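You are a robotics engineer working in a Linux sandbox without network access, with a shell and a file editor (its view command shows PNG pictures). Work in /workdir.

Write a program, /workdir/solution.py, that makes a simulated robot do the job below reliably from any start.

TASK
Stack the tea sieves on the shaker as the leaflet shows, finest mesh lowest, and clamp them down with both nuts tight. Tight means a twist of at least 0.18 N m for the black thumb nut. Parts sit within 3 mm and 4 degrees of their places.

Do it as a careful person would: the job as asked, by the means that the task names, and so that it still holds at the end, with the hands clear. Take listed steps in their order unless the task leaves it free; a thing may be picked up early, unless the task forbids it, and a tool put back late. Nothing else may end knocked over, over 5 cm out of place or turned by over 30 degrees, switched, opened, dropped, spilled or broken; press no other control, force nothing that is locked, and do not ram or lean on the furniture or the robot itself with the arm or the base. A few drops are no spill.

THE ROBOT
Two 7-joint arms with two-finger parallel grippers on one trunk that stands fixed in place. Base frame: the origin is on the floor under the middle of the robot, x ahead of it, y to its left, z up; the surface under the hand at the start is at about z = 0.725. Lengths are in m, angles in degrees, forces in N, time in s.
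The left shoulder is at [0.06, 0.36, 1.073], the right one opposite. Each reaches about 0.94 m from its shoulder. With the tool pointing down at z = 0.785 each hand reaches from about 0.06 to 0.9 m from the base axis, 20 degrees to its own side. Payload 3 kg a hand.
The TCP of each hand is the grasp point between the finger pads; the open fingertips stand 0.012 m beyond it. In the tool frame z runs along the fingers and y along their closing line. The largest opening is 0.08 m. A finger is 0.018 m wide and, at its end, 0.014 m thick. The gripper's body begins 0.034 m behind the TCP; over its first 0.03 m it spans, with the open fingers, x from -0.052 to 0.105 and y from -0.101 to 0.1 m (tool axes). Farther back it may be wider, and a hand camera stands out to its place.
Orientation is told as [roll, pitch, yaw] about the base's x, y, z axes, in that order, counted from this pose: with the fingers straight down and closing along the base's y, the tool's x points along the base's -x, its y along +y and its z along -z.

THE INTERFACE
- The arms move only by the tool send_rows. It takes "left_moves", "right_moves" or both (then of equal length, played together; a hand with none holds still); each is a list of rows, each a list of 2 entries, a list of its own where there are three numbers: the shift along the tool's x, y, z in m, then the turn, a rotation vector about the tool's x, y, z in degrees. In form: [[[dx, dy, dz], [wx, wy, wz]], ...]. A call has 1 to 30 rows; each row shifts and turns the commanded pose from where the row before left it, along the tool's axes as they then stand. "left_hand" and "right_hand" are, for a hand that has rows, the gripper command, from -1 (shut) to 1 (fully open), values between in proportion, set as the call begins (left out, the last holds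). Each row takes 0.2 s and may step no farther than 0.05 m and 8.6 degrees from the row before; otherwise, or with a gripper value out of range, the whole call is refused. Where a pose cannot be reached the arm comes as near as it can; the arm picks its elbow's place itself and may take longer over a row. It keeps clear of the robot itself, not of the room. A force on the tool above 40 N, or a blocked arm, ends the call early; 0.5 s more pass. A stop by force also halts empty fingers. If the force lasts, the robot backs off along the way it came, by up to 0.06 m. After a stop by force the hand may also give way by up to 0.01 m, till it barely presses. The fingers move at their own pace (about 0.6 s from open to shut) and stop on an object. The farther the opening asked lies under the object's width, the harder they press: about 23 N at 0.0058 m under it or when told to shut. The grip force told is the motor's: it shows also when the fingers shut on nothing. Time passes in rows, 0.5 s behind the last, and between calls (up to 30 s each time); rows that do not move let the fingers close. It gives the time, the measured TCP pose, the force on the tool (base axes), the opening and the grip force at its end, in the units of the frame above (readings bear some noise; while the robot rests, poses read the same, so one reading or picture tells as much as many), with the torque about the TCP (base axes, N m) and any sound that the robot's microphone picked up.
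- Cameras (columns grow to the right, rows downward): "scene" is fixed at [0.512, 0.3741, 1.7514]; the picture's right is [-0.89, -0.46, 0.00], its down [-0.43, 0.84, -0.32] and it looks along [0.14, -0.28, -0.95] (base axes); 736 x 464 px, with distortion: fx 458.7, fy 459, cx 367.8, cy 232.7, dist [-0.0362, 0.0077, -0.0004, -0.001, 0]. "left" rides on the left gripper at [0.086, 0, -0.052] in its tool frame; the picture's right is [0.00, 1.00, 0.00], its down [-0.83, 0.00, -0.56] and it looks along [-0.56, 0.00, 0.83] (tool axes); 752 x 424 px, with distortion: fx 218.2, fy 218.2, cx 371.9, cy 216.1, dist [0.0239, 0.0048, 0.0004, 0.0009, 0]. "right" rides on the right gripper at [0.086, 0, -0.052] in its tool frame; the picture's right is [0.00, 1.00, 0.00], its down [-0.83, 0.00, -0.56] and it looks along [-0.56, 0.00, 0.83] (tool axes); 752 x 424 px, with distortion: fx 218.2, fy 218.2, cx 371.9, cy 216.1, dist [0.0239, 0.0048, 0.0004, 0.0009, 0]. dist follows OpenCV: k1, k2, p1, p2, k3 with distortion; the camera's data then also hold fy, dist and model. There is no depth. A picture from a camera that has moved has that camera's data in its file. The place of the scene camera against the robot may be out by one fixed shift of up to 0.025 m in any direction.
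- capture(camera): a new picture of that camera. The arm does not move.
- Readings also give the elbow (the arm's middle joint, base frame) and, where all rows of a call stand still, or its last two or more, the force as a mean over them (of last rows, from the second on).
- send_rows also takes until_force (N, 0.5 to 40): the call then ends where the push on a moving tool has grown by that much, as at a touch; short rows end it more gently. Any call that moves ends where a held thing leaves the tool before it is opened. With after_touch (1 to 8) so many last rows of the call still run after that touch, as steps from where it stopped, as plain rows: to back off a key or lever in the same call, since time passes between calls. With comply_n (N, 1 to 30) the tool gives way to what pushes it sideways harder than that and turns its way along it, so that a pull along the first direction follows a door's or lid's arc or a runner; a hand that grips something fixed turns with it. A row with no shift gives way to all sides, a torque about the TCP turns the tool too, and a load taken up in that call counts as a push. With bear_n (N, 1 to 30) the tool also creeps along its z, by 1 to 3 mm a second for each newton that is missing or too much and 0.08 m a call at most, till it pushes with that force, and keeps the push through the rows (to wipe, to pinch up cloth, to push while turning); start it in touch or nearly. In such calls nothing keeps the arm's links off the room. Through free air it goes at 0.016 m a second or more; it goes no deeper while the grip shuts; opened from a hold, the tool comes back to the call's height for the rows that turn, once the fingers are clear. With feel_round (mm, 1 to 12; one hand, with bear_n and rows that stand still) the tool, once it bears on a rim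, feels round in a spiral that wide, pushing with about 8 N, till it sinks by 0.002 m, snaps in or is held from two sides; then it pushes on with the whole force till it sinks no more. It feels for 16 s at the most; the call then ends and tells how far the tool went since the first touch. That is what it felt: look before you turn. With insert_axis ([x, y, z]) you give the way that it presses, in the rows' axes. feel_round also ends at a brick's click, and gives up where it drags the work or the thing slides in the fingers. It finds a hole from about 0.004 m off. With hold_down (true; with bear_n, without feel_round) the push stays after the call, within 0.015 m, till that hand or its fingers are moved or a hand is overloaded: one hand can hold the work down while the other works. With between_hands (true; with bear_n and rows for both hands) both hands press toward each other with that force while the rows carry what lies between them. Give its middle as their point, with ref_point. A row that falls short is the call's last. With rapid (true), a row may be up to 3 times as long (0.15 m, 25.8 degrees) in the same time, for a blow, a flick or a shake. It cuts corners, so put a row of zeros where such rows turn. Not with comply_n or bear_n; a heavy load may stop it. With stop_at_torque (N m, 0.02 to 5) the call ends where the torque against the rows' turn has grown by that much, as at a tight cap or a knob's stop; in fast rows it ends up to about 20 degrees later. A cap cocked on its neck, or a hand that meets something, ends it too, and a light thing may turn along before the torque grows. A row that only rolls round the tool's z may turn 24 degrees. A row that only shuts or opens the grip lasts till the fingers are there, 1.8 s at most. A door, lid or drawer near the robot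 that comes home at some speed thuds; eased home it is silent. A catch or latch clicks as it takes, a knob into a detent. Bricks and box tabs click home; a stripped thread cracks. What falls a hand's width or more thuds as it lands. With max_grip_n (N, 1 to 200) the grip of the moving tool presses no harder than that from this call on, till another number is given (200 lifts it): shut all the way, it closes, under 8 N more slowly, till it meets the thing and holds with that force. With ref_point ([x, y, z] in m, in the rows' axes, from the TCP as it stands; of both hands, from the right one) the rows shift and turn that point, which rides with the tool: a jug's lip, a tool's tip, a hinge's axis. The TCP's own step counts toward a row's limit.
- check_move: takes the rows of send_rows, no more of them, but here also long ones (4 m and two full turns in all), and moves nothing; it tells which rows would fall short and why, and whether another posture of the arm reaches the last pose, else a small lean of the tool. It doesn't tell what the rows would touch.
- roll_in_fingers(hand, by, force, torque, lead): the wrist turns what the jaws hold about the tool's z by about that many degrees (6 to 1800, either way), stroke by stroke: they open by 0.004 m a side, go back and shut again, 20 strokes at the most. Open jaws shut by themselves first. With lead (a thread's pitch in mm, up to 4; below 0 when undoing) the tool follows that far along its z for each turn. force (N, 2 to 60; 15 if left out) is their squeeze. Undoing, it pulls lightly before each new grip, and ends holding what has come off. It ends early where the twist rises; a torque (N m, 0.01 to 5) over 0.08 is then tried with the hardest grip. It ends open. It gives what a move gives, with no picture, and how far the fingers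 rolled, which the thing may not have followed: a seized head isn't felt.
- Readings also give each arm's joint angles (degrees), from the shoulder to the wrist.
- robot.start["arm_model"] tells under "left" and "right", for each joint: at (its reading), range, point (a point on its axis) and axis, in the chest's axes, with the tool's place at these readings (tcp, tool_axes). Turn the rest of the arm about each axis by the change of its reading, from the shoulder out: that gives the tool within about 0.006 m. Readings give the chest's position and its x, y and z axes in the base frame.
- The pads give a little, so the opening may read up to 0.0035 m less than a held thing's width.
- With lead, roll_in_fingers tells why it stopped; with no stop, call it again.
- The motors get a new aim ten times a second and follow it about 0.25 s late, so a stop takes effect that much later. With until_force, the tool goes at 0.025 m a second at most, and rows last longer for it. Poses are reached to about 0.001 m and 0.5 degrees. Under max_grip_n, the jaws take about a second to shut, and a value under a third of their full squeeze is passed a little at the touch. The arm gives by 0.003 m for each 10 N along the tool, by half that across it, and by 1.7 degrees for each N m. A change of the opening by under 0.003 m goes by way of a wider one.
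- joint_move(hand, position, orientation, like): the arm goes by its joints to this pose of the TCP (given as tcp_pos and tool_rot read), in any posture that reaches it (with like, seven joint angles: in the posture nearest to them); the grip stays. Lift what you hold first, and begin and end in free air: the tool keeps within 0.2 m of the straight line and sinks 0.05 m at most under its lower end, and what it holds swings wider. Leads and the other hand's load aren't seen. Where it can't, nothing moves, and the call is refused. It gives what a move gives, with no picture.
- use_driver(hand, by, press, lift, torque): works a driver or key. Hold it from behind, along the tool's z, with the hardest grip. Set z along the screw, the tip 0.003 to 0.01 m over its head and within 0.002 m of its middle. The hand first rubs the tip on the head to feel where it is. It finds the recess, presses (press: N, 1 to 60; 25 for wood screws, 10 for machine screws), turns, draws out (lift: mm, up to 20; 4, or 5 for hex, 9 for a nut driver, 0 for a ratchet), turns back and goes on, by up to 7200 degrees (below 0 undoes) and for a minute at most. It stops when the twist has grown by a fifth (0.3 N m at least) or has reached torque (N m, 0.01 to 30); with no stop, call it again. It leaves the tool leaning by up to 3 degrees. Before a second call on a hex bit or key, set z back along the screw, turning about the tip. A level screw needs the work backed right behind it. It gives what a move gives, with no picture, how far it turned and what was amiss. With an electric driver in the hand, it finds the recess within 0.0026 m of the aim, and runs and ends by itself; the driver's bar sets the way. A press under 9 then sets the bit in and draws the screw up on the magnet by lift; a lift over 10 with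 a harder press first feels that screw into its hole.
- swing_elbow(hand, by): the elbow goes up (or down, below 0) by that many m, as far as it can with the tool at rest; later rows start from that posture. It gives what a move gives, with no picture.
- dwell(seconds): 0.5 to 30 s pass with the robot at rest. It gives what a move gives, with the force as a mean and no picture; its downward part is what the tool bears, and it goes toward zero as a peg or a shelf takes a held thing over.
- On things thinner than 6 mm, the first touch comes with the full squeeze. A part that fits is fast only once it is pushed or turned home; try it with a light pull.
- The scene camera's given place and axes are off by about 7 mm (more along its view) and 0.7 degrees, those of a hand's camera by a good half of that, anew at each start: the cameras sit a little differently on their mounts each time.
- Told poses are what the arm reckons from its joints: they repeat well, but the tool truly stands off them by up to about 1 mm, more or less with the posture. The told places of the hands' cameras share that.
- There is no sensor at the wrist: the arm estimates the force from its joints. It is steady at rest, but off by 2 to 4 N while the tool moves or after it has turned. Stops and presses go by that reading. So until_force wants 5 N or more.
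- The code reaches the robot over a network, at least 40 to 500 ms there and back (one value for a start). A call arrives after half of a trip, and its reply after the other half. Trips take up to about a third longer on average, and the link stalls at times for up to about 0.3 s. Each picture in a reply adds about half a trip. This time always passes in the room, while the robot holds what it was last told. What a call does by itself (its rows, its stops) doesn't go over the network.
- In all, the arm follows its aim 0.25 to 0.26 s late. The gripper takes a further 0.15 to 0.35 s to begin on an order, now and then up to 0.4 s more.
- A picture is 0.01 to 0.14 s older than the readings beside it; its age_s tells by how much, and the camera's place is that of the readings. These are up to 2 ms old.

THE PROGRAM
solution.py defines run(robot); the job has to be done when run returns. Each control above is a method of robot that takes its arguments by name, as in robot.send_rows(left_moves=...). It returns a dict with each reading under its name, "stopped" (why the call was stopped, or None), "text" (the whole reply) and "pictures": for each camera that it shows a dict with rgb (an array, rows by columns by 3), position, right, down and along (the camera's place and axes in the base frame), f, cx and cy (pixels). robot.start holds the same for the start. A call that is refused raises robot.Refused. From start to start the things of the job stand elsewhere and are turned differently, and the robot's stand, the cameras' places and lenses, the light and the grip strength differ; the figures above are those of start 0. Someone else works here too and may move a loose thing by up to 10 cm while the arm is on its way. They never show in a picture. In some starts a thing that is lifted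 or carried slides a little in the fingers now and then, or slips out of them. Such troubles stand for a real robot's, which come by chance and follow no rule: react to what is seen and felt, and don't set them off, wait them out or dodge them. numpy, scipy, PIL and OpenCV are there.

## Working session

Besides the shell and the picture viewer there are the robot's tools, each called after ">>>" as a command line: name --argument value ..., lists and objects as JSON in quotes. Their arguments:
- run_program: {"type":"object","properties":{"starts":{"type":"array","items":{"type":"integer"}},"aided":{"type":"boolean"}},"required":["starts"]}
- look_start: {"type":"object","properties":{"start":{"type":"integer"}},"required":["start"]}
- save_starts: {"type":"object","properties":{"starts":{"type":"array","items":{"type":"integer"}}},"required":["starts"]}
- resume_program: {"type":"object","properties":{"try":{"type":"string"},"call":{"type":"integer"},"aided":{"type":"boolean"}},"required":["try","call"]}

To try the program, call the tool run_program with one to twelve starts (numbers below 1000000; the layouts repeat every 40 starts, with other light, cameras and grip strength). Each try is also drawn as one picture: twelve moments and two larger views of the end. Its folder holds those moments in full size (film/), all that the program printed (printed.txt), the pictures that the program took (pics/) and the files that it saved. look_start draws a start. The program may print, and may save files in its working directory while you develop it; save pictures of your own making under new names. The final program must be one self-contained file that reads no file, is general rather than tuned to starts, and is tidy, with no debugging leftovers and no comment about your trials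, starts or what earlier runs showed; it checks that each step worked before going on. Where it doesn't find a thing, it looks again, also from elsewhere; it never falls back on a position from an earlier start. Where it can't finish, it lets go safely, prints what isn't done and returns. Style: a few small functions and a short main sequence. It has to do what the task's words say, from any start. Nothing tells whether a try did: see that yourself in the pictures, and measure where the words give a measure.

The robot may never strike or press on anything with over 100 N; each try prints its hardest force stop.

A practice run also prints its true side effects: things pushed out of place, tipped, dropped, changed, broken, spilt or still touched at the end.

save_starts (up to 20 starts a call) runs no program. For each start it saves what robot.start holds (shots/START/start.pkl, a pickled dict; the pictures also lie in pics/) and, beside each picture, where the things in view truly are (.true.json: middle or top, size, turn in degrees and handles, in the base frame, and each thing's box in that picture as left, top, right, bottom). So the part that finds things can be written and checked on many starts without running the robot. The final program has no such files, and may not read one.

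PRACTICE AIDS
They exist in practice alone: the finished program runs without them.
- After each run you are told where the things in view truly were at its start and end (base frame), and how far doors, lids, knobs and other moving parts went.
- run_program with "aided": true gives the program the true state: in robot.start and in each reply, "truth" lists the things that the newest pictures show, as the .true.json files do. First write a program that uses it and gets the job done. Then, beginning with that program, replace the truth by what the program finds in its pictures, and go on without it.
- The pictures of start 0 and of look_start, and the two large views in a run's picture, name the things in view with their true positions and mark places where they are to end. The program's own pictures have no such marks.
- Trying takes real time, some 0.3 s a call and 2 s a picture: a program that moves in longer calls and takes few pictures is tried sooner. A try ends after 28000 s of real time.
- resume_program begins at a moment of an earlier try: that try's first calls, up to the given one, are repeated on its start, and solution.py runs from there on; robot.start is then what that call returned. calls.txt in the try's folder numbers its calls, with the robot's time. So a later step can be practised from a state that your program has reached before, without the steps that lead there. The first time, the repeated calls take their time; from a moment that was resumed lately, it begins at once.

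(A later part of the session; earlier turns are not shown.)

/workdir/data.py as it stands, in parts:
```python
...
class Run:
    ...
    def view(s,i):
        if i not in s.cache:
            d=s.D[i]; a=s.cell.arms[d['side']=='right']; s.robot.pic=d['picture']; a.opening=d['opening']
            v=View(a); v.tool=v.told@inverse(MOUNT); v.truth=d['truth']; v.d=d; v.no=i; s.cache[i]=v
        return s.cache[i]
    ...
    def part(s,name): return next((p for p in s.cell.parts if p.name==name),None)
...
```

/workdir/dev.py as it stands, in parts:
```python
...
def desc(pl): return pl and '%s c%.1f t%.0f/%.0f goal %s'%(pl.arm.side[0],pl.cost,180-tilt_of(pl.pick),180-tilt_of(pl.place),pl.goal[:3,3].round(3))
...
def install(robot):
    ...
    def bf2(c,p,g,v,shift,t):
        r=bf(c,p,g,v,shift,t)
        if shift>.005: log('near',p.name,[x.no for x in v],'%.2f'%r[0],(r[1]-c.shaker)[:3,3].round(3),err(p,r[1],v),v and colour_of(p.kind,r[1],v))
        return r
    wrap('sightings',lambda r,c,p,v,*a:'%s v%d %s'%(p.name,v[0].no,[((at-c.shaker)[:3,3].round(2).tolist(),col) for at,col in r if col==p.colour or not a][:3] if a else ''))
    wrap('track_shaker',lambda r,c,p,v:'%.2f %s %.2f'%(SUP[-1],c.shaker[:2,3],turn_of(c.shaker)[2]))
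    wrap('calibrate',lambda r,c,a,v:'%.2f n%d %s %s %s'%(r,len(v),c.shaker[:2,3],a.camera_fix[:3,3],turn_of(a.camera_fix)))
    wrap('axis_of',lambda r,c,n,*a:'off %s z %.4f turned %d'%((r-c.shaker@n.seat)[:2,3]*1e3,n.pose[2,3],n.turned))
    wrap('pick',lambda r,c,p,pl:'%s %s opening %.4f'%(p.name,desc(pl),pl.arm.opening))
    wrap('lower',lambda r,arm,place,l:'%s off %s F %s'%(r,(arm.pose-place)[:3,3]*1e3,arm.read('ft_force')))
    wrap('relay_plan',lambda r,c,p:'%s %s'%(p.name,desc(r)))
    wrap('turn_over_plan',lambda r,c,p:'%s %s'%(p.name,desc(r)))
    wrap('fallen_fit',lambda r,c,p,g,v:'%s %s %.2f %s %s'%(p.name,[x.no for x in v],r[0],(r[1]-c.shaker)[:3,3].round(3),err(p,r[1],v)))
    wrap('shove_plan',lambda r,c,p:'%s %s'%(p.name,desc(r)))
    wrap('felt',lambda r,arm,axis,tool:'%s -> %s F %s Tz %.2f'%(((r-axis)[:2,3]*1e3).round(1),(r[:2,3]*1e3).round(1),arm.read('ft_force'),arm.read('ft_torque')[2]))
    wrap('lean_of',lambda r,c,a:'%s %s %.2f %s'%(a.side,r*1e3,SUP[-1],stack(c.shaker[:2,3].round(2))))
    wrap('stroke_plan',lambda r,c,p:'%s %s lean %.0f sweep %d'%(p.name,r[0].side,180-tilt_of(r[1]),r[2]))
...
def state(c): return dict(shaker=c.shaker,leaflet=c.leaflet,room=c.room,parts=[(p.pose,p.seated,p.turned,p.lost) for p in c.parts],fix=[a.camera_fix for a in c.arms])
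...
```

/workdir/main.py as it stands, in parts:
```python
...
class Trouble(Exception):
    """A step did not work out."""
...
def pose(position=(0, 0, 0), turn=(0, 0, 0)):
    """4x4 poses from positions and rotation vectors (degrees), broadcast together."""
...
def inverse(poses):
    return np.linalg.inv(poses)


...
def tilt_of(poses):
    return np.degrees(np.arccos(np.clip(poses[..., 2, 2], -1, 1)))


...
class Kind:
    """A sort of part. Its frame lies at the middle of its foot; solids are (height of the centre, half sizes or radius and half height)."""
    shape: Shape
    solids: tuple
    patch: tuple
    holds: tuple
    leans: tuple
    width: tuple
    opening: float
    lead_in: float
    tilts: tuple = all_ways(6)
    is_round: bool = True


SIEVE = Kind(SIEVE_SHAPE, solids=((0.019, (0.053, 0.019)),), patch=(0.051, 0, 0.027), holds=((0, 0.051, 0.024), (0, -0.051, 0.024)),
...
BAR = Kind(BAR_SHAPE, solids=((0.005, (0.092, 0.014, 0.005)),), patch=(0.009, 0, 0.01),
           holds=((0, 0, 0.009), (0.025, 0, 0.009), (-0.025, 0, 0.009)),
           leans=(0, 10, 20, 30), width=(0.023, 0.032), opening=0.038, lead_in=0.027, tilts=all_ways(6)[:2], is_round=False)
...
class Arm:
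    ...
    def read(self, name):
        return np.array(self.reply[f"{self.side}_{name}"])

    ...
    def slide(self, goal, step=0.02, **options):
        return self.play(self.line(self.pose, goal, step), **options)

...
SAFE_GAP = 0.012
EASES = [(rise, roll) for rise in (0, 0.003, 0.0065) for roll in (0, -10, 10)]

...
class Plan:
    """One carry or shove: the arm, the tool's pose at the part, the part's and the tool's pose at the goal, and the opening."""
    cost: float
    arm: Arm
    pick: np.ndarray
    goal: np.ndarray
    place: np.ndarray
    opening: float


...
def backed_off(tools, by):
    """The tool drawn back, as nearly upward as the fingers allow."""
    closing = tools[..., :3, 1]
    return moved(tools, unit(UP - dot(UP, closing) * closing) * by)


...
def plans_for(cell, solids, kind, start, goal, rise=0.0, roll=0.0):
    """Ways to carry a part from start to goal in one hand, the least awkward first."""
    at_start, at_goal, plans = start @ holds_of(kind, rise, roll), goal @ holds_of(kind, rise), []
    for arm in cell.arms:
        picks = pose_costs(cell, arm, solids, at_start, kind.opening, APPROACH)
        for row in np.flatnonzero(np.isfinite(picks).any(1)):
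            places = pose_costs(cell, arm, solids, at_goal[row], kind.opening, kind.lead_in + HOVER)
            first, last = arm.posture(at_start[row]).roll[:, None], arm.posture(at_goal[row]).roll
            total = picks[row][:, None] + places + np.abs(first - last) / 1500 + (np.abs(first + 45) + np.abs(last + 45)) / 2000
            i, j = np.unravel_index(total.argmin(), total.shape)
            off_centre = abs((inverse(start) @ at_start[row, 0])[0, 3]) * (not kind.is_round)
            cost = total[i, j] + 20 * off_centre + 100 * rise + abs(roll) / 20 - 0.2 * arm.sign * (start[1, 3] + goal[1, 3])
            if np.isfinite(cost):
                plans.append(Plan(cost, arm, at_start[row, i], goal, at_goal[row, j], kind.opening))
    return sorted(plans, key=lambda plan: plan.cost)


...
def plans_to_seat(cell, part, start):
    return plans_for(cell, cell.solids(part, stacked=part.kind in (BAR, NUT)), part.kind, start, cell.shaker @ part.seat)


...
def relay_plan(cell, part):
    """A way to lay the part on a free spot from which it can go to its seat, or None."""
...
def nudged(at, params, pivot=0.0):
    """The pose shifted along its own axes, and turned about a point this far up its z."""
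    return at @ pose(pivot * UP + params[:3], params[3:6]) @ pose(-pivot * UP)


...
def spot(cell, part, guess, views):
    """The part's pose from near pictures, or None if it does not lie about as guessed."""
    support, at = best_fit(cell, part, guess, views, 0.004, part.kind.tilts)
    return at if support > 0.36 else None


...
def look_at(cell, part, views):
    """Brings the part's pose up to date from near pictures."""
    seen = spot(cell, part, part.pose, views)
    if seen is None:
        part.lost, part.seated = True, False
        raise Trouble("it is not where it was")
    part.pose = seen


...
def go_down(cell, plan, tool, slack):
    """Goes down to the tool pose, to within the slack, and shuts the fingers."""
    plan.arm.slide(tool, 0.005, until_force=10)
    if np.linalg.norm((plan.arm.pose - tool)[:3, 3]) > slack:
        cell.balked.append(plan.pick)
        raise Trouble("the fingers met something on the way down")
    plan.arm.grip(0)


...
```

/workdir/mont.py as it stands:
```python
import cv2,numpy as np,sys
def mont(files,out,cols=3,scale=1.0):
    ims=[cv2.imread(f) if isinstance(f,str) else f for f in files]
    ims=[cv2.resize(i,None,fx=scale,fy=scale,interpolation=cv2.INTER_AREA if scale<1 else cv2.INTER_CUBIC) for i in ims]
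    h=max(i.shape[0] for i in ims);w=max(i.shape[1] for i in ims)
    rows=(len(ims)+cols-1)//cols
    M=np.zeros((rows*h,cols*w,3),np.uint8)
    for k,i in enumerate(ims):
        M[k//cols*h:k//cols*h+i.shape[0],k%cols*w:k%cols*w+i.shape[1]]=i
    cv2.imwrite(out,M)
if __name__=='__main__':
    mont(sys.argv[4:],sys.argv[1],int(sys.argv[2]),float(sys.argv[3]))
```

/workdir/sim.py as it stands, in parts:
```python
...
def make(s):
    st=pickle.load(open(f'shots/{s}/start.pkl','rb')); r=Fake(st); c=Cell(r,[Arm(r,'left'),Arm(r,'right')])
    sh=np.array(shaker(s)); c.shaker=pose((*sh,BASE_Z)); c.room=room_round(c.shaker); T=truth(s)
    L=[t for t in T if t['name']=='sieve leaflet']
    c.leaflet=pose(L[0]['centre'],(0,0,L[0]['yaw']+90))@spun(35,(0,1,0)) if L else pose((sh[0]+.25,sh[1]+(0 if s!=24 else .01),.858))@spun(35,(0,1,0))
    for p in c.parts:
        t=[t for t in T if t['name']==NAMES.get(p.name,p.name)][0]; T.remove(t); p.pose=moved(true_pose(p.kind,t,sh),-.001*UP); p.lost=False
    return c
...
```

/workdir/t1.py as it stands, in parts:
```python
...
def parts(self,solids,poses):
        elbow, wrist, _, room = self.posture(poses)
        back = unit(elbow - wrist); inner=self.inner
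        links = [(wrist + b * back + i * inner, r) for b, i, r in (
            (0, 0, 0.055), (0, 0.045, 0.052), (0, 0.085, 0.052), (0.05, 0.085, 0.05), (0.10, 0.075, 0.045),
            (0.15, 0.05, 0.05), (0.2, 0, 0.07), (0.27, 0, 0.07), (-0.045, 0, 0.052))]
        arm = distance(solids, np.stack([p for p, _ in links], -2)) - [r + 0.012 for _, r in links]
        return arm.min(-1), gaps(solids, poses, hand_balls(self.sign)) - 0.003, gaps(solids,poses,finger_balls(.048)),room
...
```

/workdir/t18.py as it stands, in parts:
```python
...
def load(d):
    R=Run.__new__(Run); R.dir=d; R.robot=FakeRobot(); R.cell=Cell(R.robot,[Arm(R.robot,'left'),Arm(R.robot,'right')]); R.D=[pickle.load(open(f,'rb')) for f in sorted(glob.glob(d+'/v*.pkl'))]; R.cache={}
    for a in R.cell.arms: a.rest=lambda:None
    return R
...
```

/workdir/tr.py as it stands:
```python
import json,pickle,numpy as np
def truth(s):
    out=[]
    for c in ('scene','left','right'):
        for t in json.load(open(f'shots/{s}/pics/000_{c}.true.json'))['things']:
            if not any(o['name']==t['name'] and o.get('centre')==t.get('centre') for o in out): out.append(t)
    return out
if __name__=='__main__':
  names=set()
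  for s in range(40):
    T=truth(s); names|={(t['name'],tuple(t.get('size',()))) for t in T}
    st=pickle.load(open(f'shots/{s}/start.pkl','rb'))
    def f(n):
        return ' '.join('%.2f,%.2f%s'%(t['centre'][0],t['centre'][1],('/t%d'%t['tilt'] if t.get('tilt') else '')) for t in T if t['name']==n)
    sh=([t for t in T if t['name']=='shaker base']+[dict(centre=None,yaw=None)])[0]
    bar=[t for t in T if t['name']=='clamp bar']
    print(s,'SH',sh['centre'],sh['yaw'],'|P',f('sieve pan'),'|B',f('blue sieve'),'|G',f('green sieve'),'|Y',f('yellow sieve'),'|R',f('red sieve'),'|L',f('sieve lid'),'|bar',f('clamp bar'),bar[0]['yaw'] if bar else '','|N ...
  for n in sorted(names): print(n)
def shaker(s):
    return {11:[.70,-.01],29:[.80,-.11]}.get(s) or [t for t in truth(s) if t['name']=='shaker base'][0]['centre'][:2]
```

```bash
cd /workdir; cat > t24.py <<'EOF'
from t18 import *
o=[]
for d in sorted(glob.glob('/workdir/runs/043*')):
    R=load(d); c=R.cell
    for i,x in enumerate(R.D):
        if x['now']=='clamp bar' and x['where'][-1]=='pick':
            R.state(i); v=R.view(i); v.arm.camera_fix=x['fix']; p=R.part('clamp bar'); at=main.spot(c,p,p.pose,[v])
            if at is not None: o.append('%s:%d z%.4f roll %.1f pitch %.1f'%(d[-3:],i,at[2,3],np.degrees(at[2,1]),np.degrees(at[2,0])))
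print(' | '.join(o))
EOF
python3 t24.py; cat > t25.py <<'EOF'
from sim import *
import main
pf=main.plans_for
def pf2(c,s,k,a,b,rise=0.,roll=0.):
    r=pf(c,s,k,a,b,rise,roll)
    for p in r: p.ease=(rise,roll)
    return r
main.plans_for=pf2
def go(s):
    c=make(s); o=[]
    for p in c.parts[:5:-1]:
        if tilt_of(p.pose)>6 or not plans_to_seat(c,p,p.pose):
            pl=relay_plan(c,p)
            if not pl: o.append(p.name[:3]+' NONE'); continue
            if pl.ease!=(0,0): o.append('%s t%d %s c%.1f'%(p.name[:3],tilt_of(p.pose),pl.ease,pl.cost))
            p.pose=pl.goal
    return '%d: %s'%(s,'; '.join(o)) if o else ''
from multiprocessing import Pool
with Pool(2) as P: print(' | '.join(x for x in P.map(go,range(40)) if x))
EOF
python3 t25.py
```

```text
0: rig t8 (0.0065, 0) c1.0 | 1: lef t8 (0.0065, 0) c1.9; cla t14 (0.003, 0) c0.8 | 3: cla t0 (0.0065, 0) c1.3 | 4: cla t0 (0.0065, 10) c2.0 | 6: cla t0 (0.0065, 10) c2.0 | 8: lef t9 (0.0065, 0) c0.9 | 10: lef t8 (0.003, 0) c0.7 | 11: lef t9 (0.0065, 0) c0.9 | 12: lef t8 (0.0065, 0) c0.9 | 14: rig t8 (0.0065, 0) c0.9; cla t0 (0.0065, 10) c2.0 | 16: cla t0 (0.0065, 10) c2.0 | 17: rig t8 (0.003, 0) c1.2; cla t0 (0.0065, 0) c1.4 | 19: cla t0 (0.0065, 0) c2.2 | 21: cla t18 (0.0065, 0) c1.6 | 22: lef t8 (0.003, 0) c0.7; cla t0 (0.003, -10) c3.4 | 23: cla t0 (0.0065, 0) c1.6 | 25: rig t9 (0.0065, 0) c2.0 | 26: rig t8 (0.003, -10) c5.9; cla t0 (0.0065, 0) c1.3 | 27: rig t8 (0.003, 0) c0.7; cla t0 (0.0065, 0) c1.3 | 28: lef t10 (0.0065, 0) c1.0; cla t9 (0.003, 0) c2.1 | 30: rig t9 (0.003, 0) c1.8; cla t0 (0.0065, 0) c1.7 | 31: lef t9 (0.0065, 0) c0.9 | 32: rig t8 (0.003, 0) c0.7; cla t17 (0.0065, 0) c1.4 | 34: cla t12 (0.0065, 0) c1.3 | 35: cla t0 (0.0065, 0) c1.3 | 36: cla t0 (0.0065, 10) c1.9Traceback (most recent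 call last):
  File "/workdir/t24.py", line 7, in <module>
    R.state(i); v=R.view(i); v.arm.camera_fix=x['fix']; p=R.part('clamp bar'); at=main.spot(c,p,p.pose,[v])
    ~~~~~~~^^^
  File "/workdir/data.py", line 20, in state
    d=s.D[i]; c=s.cell; c.shaker=d['shaker']; c.leaflet=d['leaflet']; c.room=room_round(s.true_shaker())
                                                                                        ~~~~~~~~~~~~~^^
  File "/workdir/data.py", line 27, in true_shaker
    t=s.truth('shaker base',views)[0]; return pose((*t['centre'][:2],BASE_Z))@spun((t['yaw']+180)%180-90)
      ~~~~~~~^^^^^^^^^^^^^^^^^^^^^
  File "/workdir/data.py", line 25, in truth
    def truth(s,name,views=None): return dev.things(views or s.survey(),name)
                                         ~~~~~~~~~~^^^^^^^^^^^^^^^^^^^^^^^^^^
  File "/workdir/dev.py", line 116, in things
    def things(views,name): return [t for v in views for t in v.truth if t['name']==NAMES.get(name,name)]
                                                              ^^^^^^^
TypeError: 'NoneType' object is not iterable
```

```bash
cd /workdir; sed -i 's/c.room=room_round(s.true_shaker())/c.room=room_round(d["shaker"] if d["shaker"] is not None else s.true_shaker())/' data.py; python3 t24.py
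```

```text
201:17 z0.7299 roll -10.7 pitch 1.9 | 201:45 z0.7310 roll -2.7 pitch 0.3 | 203:17 z0.7311 roll 0.2 pitch -0.3 | 203:45 z0.7315 roll 0.5 pitch -0.2 | 206:13 z0.7223 roll -2.8 pitch -0.8 | 206:15 z0.7223 roll -3.1 pitch 0.4 | 206:53 z0.7230 roll 2.9 pitch -0.4 | 206:54 z0.7237 roll 4.8 pitch -0.3 | 206:58 z0.7315 roll 0.4 pitch -0.1 | 209:37 z0.7308 roll -0.5 pitch -0.8 | 211:41 z0.7313 roll 0.5 pitch 0.6 | 212:17 z0.7314 roll -5.2 pitch -0.3 | 212:51 z0.7313 roll 0.2 pitch -0.6 | 215:37 z0.7318 roll -0.1 pitch 0.3 | 218:37 z0.7313 roll 0.2 pitch -0.3 | 221:43 z0.7270 roll -2.5 pitch 0.3 | 221:44 z0.7263 roll -2.4 pitch 0.2 | 221:48 z0.7314 roll 0.1 pitch 0.1 | 224:43 z0.7315 roll -0.5 pitch -0.2 | 226:17 z0.7312 roll -0.4 pitch -0.2 | 226:45 z0.7313 roll -0.3 pitch -0.2 | 229:37 z0.7321 roll 0.1 pitch 0.2
```

```bash
cd /workdir; python3 - <<'EOF'
def sub(f,a,b):
    s=open(f).read(); assert s.count(a)==1,(f,a,s.count(a)); open(f,'w').write(s.replace(a,b))
sub('src/d_plan.py','EASES = [(rise, roll) for rise in (0, 0.003, 0.0065) for roll in (0, -10, 10)]','EASES = [(rise, roll) for rise in (0, 0.003) for roll in (0, -10, 10)] + [(0.0065, 0)]')
sub('src/d_plan.py','''    """One carry or shove: the arm, the tool's pose at the part, the part's and the tool's pose at the goal, and the opening."""''',
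'''    """One carry or shove: the tool's pose at the part, the part's and the tool's at the goal, and how far the hold is raised."""''')
sub('src/d_plan.py','''    opening: float


@dataclass
class Cell''','''    opening: float
    rise: float = 0.0


@dataclass
class Cell''')
sub('src/d_plan.py','goal, at_goal[row, j], kind.opening))','goal, at_goal[row, j], kind.opening, rise))')
sub('src/g_act.py','''    """Goes down to the tool pose, to within the slack, and shuts the fingers."""
    plan.arm.slide(tool, 0.005, until_force=10)
    if np.linalg.norm((plan.arm.pose - tool)[:3, 3]) > slack:
''','''    """Goes down to the tool pose, to within the slack, and shuts the fingers; from a raised hold it goes on until it touches."""
    deepest = backed_off(tool, -plan.rise)
    plan.arm.slide(deepest, 0.005, until_force=10)
    if np.linalg.norm((plan.arm.pose - deepest)[:3, 3]) > slack + plan.rise:
''')
sub('src/g_act.py','''    """Brings the part's pose up to date from near pictures."""
    seen = spot(cell, part, part.pose, views)
    if seen is None:
        part.lost, part.seated = True, False
        raise Trouble("it is not where it was")
    part.pose = seen
''','''    """Brings the part's pose up to date from near pictures. A slight roll of the bar is taken for an effect of its shadow."""
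    seen = spot(cell, part, part.pose, views)
    if seen is None:
        part.lost, part.seated = True, False
        raise Trouble("it is not where it was")
    roll = np.degrees(seen[2, 1])
    part.pose = nudged(seen, (0, 0, 0, -roll, 0, 0), 0.01) if part.kind is BAR and abs(roll) < 6 else seen
''')
sub('dev.py',"'%s %s opening %.4f'%(p.name,desc(pl),pl.arm.opening)","'%s %s opening %.4f rise %.4f depth %.4f'%(p.name,desc(pl),pl.arm.opening,pl.rise,(inverse(pl.arm.in_hand)@pose((0,0,.012)))[2,3])")
EOF
./build.sh; python3 t25.py
cat > solution.py <<'EOF'
import sys; sys.path.insert(0,'/workdir')
import main, dev
def run(robot):
    main.seat=main.run_down=main.tighten=main.straighten=lambda c,p:None
    main.run(dev.install(robot))
EOF
```

```text
0: rig t8 (0.0065, 0) c1.0 | 1: lef t8 (0.0065, 0) c1.9; cla t14 (0.003, 0) c0.8 | 3: cla t0 (0.0065, 0) c1.3 | 4: cla t0 (0.0065, 0) c2.9 | 6: cla t0 (0.0065, 0) c2.9 | 8: lef t9 (0.0065, 0) c0.9 | 10: lef t8 (0.003, 0) c0.7 | 11: lef t9 (0.0065, 0) c0.9 | 12: lef t8 (0.0065, 0) c0.9 | 14: rig t8 (0.0065, 0) c0.9; cla t0 (0.0065, 0) c2.2 | 16: cla t0 (0.0065, 0) c2.2 | 17: rig t8 (0.003, 0) c1.2; cla t0 (0.0065, 0) c1.4 | 19: cla t0 (0.0065, 0) c2.2 | 21: cla t18 (0.0065, 0) c1.6 | 22: lef t8 (0.003, 0) c0.7; cla t0 (0.003, -10) c3.4 | 23: cla t0 (0.0065, 0) c1.6 | 25: rig t9 (0.0065, 0) c2.0 | 26: rig t8 (0.003, -10) c5.9; cla t0 (0.0065, 0) c1.3 | 27: rig t8 (0.003, 0) c0.7; cla t0 (0.0065, 0) c1.3 | 28: lef t10 (0.0065, 0) c1.0; cla t9 (0.003, 0) c2.1 | 30: rig t9 (0.003, 0) c1.8; cla t0 (0.0065, 0) c1.7 | 31: lef t9 (0.0065, 0) c0.9 | 32: rig t8 (0.003, 0) c0.7; cla t17 (0.0065, 0) c1.4 | 34: cla t12 (0.0065, 0) c1.3 | 35: cla t0 (0.0065, 0) c1.3 | 36: cla t0 (0.0065, 0) c2.2
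```

>>> run_program --starts '[244,246,254,256,276,286,262,272]' --aided true

```text
start 244: the program ran to its end; ended at 128 s after 75 calls; force stops 0; side effects: none; picture: runs/045_start244/film.png
truly, at the start (base frame, m): sieve pan middle [0.625, -0.37, 0.752], turned -90.0 degrees; blue sieve middle [0.77, -0.37, 0.752], turned -90.0 degrees; green sieve middle [0.862, 0.245, 0.75], turned 3.0 degrees; yellow sieve middle [0.614, 0.321, 0.75], turned 71.0 degrees; red sieve middle [0.77, -0.24, 0.752], turned -90.0 degrees; sieve lid middle [0.625, -0.235, 0.747], turned -90.0 degrees; clamp bar middle [0.526, -0.24, 0.73], turned -89.0 degrees; black thumb nut middle [0.821, 0.126, 0.741], turned -38.0 degrees; black thumb nut middle [0.705, 0.082, 0.741], turned 148.0 degrees; shaker base middle [0.75, -0.06, 0.854], turned -90.0 degrees; sieve set board middle [0.7, -0.06, 0.729], turned -90.0 degrees
truly, at the end (base frame, m): sieve pan middle [0.625, -0.37, 0.752], turned -90.0 degrees; blue sieve middle [0.77, -0.37, 0.752], turned -90.0 degrees; green sieve middle [0.862, 0.245, 0.75], turned 3.0 degrees; yellow sieve middle [0.614, 0.321, 0.75], turned 71.0 degrees; red sieve middle [0.77, -0.24, 0.752], turned -90.0 degrees; sieve lid middle [0.625, -0.235, 0.747], turned -90.0 degrees; clamp bar middle [0.576, -0.06, 0.738], turned -90.0 degrees; black thumb nut middle [0.821, 0.126, 0.741], turned -38.0 degrees; black thumb nut middle [0.705, 0.082, 0.741], turned 148.0 degrees
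Done: the sieves are stacked and both nuts are tight.

start 246: the program ran to its end; ended at 171 s after 95 calls; force stops 0; side effects: none; picture: runs/045_start246/film.png
truly, at the start (base frame, m): sieve pan middle [0.475, -0.27, 0.752], turned -90.0 degrees; blue sieve middle [0.62, -0.27, 0.752], turned -90.0 degrees; green sieve middle [0.64, 0.361, 0.752], turned -63.0 degrees; yellow sieve middle [0.444, 0.383, 0.752], turned -122.0 degrees; red sieve middle [0.62, -0.14, 0.752], turned -90.0 degrees; sieve lid middle [0.475, -0.135, 0.747], turned -90.0 degrees; clamp bar middle [0.379, -0.159, 0.73], turned -88.0 degrees; black thumb nut middle [0.461, 0.215, 0.741], turned -123.0 degrees; black thumb nut middle [0.672, 0.212, 0.741], turned -167.0 degrees; shaker base middle [0.6, 0.04, 0.854], turned -90.0 degrees; sieve set board middle [0.55, 0.04, 0.729], turned -90.0 degrees; folded teal t-shirt middle [0.574, -0.519, 0.754], turned -89.0 degrees; sieve leaflet middle [0.877, 0.109, 0.858], turned -98.0 degrees; folded teal t-shirt middle [0.591, -0.514, 0.734], turned -91.0 degrees
truly, at the end (base frame, m): sieve pan middle [0.475, -0.27, 0.752], turned -90.0 degrees; blue sieve middle [0.62, -0.27, 0.752], turned -90.0 degrees; green sieve middle [0.64, 0.361, 0.752], turned -63.0 degrees; yellow sieve middle [0.444, 0.383, 0.752], turned -122.0 degrees; red sieve middle [0.62, -0.14, 0.752], turned -90.0 degrees; sieve lid middle [0.475, -0.135, 0.747], turned -90.0 degrees; clamp bar middle [0.495, 0.23, 0.738], turned -39.0 degrees; black thumb nut middle [0.503, 0.275, 0.741], turned 145.0 degrees; black thumb nut middle [0.672, 0.212, 0.741], turned -167.0 degrees
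clamp bar: it slipped out of the fingers
Done: the sieves are stacked and both nuts are tight.

start 254: the program ran to its end; ended at 225 s after 108 calls; force stops 0; side effects: none; picture: runs/045_start254/film.png
truly, at the start (base frame, m): sieve pan middle [0.675, -0.37, 0.752], turned -90.0 degrees; blue sieve middle [0.82, -0.37, 0.752], turned -90.0 degrees; green sieve middle [0.805, 0.34, 0.749], turned 66.0 degrees; yellow sieve middle [0.657, 0.282, 0.752], turned 3.0 degrees; red sieve middle [0.82, -0.24, 0.752], turned -90.0 degrees; sieve lid middle [0.675, -0.235, 0.747], turned -90.0 degrees; clamp bar middle [0.574, 0.062, 0.73], turned 89.0 degrees; black thumb nut middle [0.63, -0.148, 0.741], turned 20.0 degrees; black thumb nut middle [0.589, 0.192, 0.734], turned -77.0 degrees
truly, at the end (base frame, m): sieve pan middle [0.675, -0.37, 0.752], turned -90.0 degrees; blue sieve middle [0.82, -0.37, 0.752], turned -90.0 degrees; green sieve middle [0.805, 0.34, 0.749], turned 66.0 degrees; yellow sieve middle [0.657, 0.282, 0.752], turned 4.0 degrees; red sieve middle [0.82, -0.24, 0.752], turned -90.0 degrees; sieve lid middle [0.675, -0.235, 0.747], turned -90.0 degrees; clamp bar middle [0.569, 0.061, 0.73], turned 80.0 degrees; black thumb nut middle [0.63, -0.148, 0.741], turned 20.0 degrees; black thumb nut middle [0.626, -0.058, 0.741], turned -58.0 degrees
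clamp bar: it slipped out of the fingers
Done: the sieves are stacked and both nuts are tight.

start 256: the program ran to its end; ended at 146 s after 74 calls; force stops 0; side effects: none; picture: runs/045_start256/film.png
truly, at the start (base frame, m): sieve pan middle [0.595, -0.263, 0.752], turned -94.0 degrees; blue sieve middle [0.72, -0.27, 0.752], turned -90.0 degrees; green sieve middle [0.807, 0.36, 0.751], turned -26.0 degrees; yellow sieve middle [0.597, 0.429, 0.75], turned -143.0 degrees; red sieve middle [0.72, -0.14, 0.752], turned -90.0 degrees; sieve lid middle [0.575, -0.135, 0.747], turned -90.0 degrees; clamp bar middle [0.471, 0.026, 0.73], turned 90.0 degrees; black thumb nut middle [0.604, 0.265, 0.741], turned -13.0 degrees; black thumb nut middle [0.518, 0.176, 0.741], turned -28.0 degrees; sieve set board middle [0.65, 0.04, 0.729], turned -90.0 degrees; shaker base middle [0.7, 0.04, 0.854], turned -90.0 degrees; folded teal t-shirt middle [0.674, -0.519, 0.754], turned -89.0 degrees; folded teal t-shirt middle [0.691, -0.514, 0.734], turned -91.0 degrees
truly, at the end (base frame, m): sieve pan middle [0.595, -0.263, 0.752], turned -94.0 degrees; blue sieve middle [0.72, -0.27, 0.752], turned -90.0 degrees; green sieve middle [0.807, 0.36, 0.751], turned -26.0 degrees; yellow sieve middle [0.597, 0.429, 0.75], turned -143.0 degrees; red sieve middle [0.72, -0.14, 0.752], turned -90.0 degrees; sieve lid middle [0.575, -0.135, 0.747], turned -90.0 degrees; clamp bar middle [0.526, 0.04, 0.738], turned 90.0 degrees; black thumb nut middle [0.604, 0.265, 0.741], turned -13.0 degrees; black thumb nut middle [0.518, 0.176, 0.741], turned -28.0 degrees
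Done: the sieves are stacked and both nuts are tight.

start 276: the program ran to its end; ended at 119 s after 74 calls; force stops 0; side effects: none; picture: runs/045_start276/film.png
truly, at the start (base frame, m): sieve pan middle [0.675, -0.27, 0.752], turned -90.0 degrees; blue sieve middle [0.82, -0.27, 0.752], turned -90.0 degrees; green sieve middle [0.811, 0.32, 0.752], turned 75.0 degrees; yellow sieve middle [0.631, 0.37, 0.752], turned 125.0 degrees; red sieve middle [0.82, -0.14, 0.752], turned -90.0 degrees; sieve lid middle [0.675, -0.135, 0.747], turned -90.0 degrees; clamp bar middle [0.571, 0.023, 0.73], turned 90.0 degrees; black thumb nut middle [0.642, 0.247, 0.741], turned 116.0 degrees; black thumb nut middle [0.688, 0.063, 0.741], turned 118.0 degrees; folded teal t-shirt middle [0.774, -0.519, 0.754], turned -89.0 degrees; folded teal t-shirt middle [0.791, -0.514, 0.734], turned -91.0 degrees
truly, at the end (base frame, m): sieve pan middle [0.675, -0.27, 0.752], turned -90.0 degrees; blue sieve middle [0.82, -0.27, 0.752], turned -90.0 degrees; green sieve middle [0.811, 0.32, 0.752], turned 75.0 degrees; yellow sieve middle [0.631, 0.37, 0.752], turned 125.0 degrees; red sieve middle [0.82, -0.14, 0.752], turned -90.0 degrees; sieve lid middle [0.675, -0.135, 0.747], turned -90.0 degrees; clamp bar middle [0.686, 0.2, 0.738], turned 45.0 degrees; black thumb nut middle [0.642, 0.247, 0.741], turned 116.0 degrees; black thumb nut middle [0.688, 0.063, 0.741], turned 118.0 degrees
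Done: the sieves are stacked and both nuts are tight.

start 286: the program ran to its end; ended at 141 s after 79 calls; force stops 1, the hardest at 40 N; side effects: none; picture: runs/045_start286/film.png
truly, at the start (base frame, m): sieve pan middle [0.475, -0.27, 0.752], turned -90.0 degrees; blue sieve middle [0.62, -0.27, 0.752], turned -90.0 degrees; green sieve middle [0.64, 0.361, 0.752], turned -63.0 degrees; yellow sieve middle [0.444, 0.383, 0.752], turned -122.0 degrees; red sieve middle [0.62, -0.14, 0.752], turned -90.0 degrees; sieve lid middle [0.475, -0.135, 0.747], turned -90.0 degrees; clamp bar middle [0.379, -0.159, 0.73], turned -88.0 degrees; black thumb nut middle [0.461, 0.215, 0.741], turned -123.0 degrees; black thumb nut middle [0.672, 0.212, 0.741], turned -167.0 degrees; shaker base middle [0.6, 0.04, 0.854], turned -90.0 degrees; sieve set board middle [0.55, 0.04, 0.729], turned -90.0 degrees; sieve leaflet middle [0.877, 0.108, 0.858], turned -98.0 degrees
truly, at the end (base frame, m): sieve pan middle [0.475, -0.27, 0.752], turned -90.0 degrees; blue sieve middle [0.62, -0.27, 0.752], turned -90.0 degrees; green sieve middle [0.64, 0.361, 0.752], turned -63.0 degrees; yellow sieve middle [0.444, 0.383, 0.752], turned -122.0 degrees; red sieve middle [0.62, -0.14, 0.752], turned -90.0 degrees; sieve lid middle [0.475, -0.135, 0.747], turned -90.0 degrees; clamp bar middle [0.507, 0.241, 0.738], turned -45.0 degrees; black thumb nut middle [0.461, 0.215, 0.741], turned -123.0 degrees; black thumb nut middle [0.672, 0.212, 0.741], turned -167.0 degrees
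Done: the sieves are stacked and both nuts are tight.

start 262: the program ran to its end; ended at 183 s after 98 calls; force stops 0; side effects: none; picture: runs/045_start262/film.png
truly, at the start (base frame, m): sieve pan middle [0.525, -0.32, 0.752], turned -90.0 degrees; blue sieve middle [0.67, -0.32, 0.752], turned -90.0 degrees; green sieve middle [0.684, 0.398, 0.748], turned -74.0 degrees; yellow sieve middle [0.547, 0.382, 0.749], turned -94.0 degrees; red sieve middle [0.67, -0.19, 0.752], turned -90.0 degrees; sieve lid middle [0.525, -0.185, 0.747], turned -90.0 degrees; clamp bar middle [0.543, 0.023, 0.738], turned -93.0 degrees; black thumb nut middle [0.435, -0.091, 0.734], turned -85.0 degrees; black thumb nut middle [0.479, 0.127, 0.741], turned -19.0 degrees; shaker base middle [0.65, -0.01, 0.854], turned -90.0 degrees; sieve set board middle [0.6, -0.01, 0.729], turned -90.0 degrees
truly, at the end (base frame, m): sieve pan middle [0.525, -0.32, 0.752], turned -90.0 degrees; blue sieve middle [0.67, -0.32, 0.752], turned -90.0 degrees; green sieve middle [0.684, 0.398, 0.748], turned -74.0 degrees; yellow sieve middle [0.547, 0.382, 0.749], turned -94.0 degrees; red sieve middle [0.67, -0.19, 0.752], turned -90.0 degrees; sieve lid middle [0.525, -0.185, 0.747], turned -90.0 degrees; clamp bar middle [0.551, 0.143, 0.738], turned -94.0 degrees; black thumb nut middle [0.476, -0.01, 0.741], turned -54.0 degrees; black thumb nut middle [0.479, 0.127, 0.741], turned -19.0 degrees
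Done: the sieves are stacked and both nuts are tight.

start 272: the program ran to its end; ended at 158 s after 83 calls; force stops 0; side effects: none; picture: runs/045_start272/film.png
truly, at the start (base frame, m): sieve pan middle [0.425, -0.32, 0.752], turned -90.0 degrees; blue sieve middle [0.57, -0.32, 0.752], turned -90.0 degrees; green sieve middle [0.626, 0.377, 0.749], turned 35.0 degrees; yellow sieve middle [0.438, 0.366, 0.751], turned 138.0 degrees; red sieve middle [0.57, -0.19, 0.752], turned -90.0 degrees; sieve lid middle [0.392, -0.143, 0.747], turned 76.0 degrees; clamp bar middle [0.339, 0.094, 0.735], turned -92.0 degrees; black thumb nut middle [0.404, -0.009, 0.741], turned 25.0 degrees; black thumb nut middle [0.662, 0.252, 0.734], turned -25.0 degrees; sieve leaflet middle [0.828, -0.091, 0.858], turned -107.0 degrees; shaker base middle [0.55, -0.01, 0.854], turned -90.0 degrees; sieve set board middle [0.5, -0.01, 0.729], turned -90.0 degrees; folded teal t-shirt middle [0.524, -0.569, 0.754], turned -89.0 degrees; folded teal t-shirt middle [0.541, -0.564, 0.734], turned -91.0 degrees
truly, at the end (base frame, m): sieve pan middle [0.425, -0.32, 0.752], turned -90.0 degrees; blue sieve middle [0.57, -0.32, 0.752], turned -90.0 degrees; green sieve middle [0.626, 0.377, 0.749], turned 35.0 degrees; yellow sieve middle [0.438, 0.366, 0.751], turned 138.0 degrees; red sieve middle [0.57, -0.19, 0.752], turned -90.0 degrees; sieve lid middle [0.392, -0.143, 0.747], turned 76.0 degrees; clamp bar middle [0.339, 0.094, 0.735], turned -92.0 degrees; black thumb nut middle [0.404, -0.009, 0.741], turned 25.0 degrees; black thumb nut middle [0.553, 0.173, 0.741], turned -41.0 degrees
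left nut: it slipped out of the fingers
Done: the sieves are stacked and both nuts are tight.
```

```bash
cd /workdir; for d in runs/045*; do echo $d; grep "\] pick \|!!\|STOP\|UNWIND" $d/log.txt | sed 's/ cpu.*//; s/goal \[[^]]*\]//' | cut -c1-120; done
```

```text
runs/045_start244
[63 t111 r150] pick clamp bar r c3.2 t0/0  opening 0.0276 rise 0.0065 depth 0.0092
runs/045_start246
[67 t121 r158] pick clamp bar l c3.1 t0/0  opening 0.0271 rise 0.0065 depth 0.0073
[73 t130 r175]   STOP send_rows stopped in row 5 (left hand): the held thing left the tool; the commanded pose is now th
[73 t130 r175] !! it slipped out of the fingers | left off [ 0.3 -1.2 21.4] rot [-0.1  0.1 -0.2] F [-0.1  0.1 -1.1] op 0
runs/045_start254
[61 t133 r156] pick left nut l c0.9 t10/0  opening 0.0302 rise 0.0065 depth 0.0071
[83 t168 r202] pick clamp bar l c3.1 t1/0  opening 0.0274 rise 0.0065 depth 0.0052
[85 t172 r205]   STOP send_rows stopped in row 4 (left hand): the held thing left the tool; the commanded pose is now th
[85 t172 r205] !! it slipped out of the fingers | left off [-86.7 -55.1 -16.3] rot [-6.3  6.5 73.9] F [ 0.1  1.4 -1.2] o
runs/045_start256
[64 t127 r164] pick clamp bar l c2.7 t1/0  opening 0.0276 rise 0.0065 depth 0.0096
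runs/045_start262
[56 t109 r144] pick right nut l c0.4 t12/0  opening 0.0311 rise 0.0000 depth 0.0045
runs/045_start272
[58 t112 r149] pick left nut l c0.9 t11/0  opening 0.0304 rise 0.0065 depth 0.0061
[59 t115 r152]   STOP send_rows stopped in row 9 (left hand): the held thing left the tool; the commanded pose is now th
[59 t115 r152] !! it slipped out of the fingers | left off [17.7 14.  -4.5] rot [0.3 0.5 1.5] F [-0.3 -3.1 -2.2] op 0.00
runs/045_start276
[62 t101 r131] pick clamp bar l c3.0 t0/0  opening 0.0276 rise 0.0065 depth 0.0093
runs/045_start286
[63 t118 r149]   STOP send_rows stopped in row 7 (left hand): the force on the tool passed its limit at 40 N (the readin
[67 t123 r160] pick clamp bar l c3.1 t0/0  opening 0.0273 rise 0.0065 depth 0.0100
```

```bash
cd /workdir; ls; wc -l src/*.py main.py; cat build.sh wrapper.py lg.sh
```

```text
__pycache__
base.py
build.sh
bundle.py
cal1.py
case.txt
corr6.npy
data.py
dev.py
drift.py
good_029.py
kin.py
lf.py
lg.sh
m1.txt
m2.txt
main.py
mc.py
meas.py
meas2.py
mon.log
mont.py
pics
runs
s1.new
s1.txt
s2.new
s2.txt
shots
show.py
show2.py
sim.py
slips.py
solution.py
src
src_v1
src_v2
src_v3
src_v4
start0
sup.py
t1.py
t10.py
t11.py
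t12.py
t13.py
t14.py
t15.py
t16.py
t17.py
t18.py
t19.py
t2.py
t20.py
t21.py
t22.py
t23.py
t24.py
t25.py
t3.py
t4.py
t5.py
t6.py
t7.py
t8.py
t9.py
tr.py
v
vis.py
wrapper.py
    74 src/a_geom.py
   141 src/b_world.py
   143 src/c_arm.py
   244 src/d_plan.py
   172 src/e_view.py
   188 src/f_see.py
   482 src/g_act.py
  1444 main.py
  2888 total
#!/bin/bash
cd /workdir && cat src/[a-z]_*.py > main.py && python3 -c "import main"
import sys; sys.path.insert(0,'/workdir')
import main, dev
def run(robot):
    main.run(dev.install(robot))
#!/bin/bash
# lg.sh run [width] [max lines]
grep -v "elbow\|TXT" /workdir/runs/$1/log.txt | sed 's/ cpu.*//' | cut -c1-${2:-170} | head -${3:-40}
```

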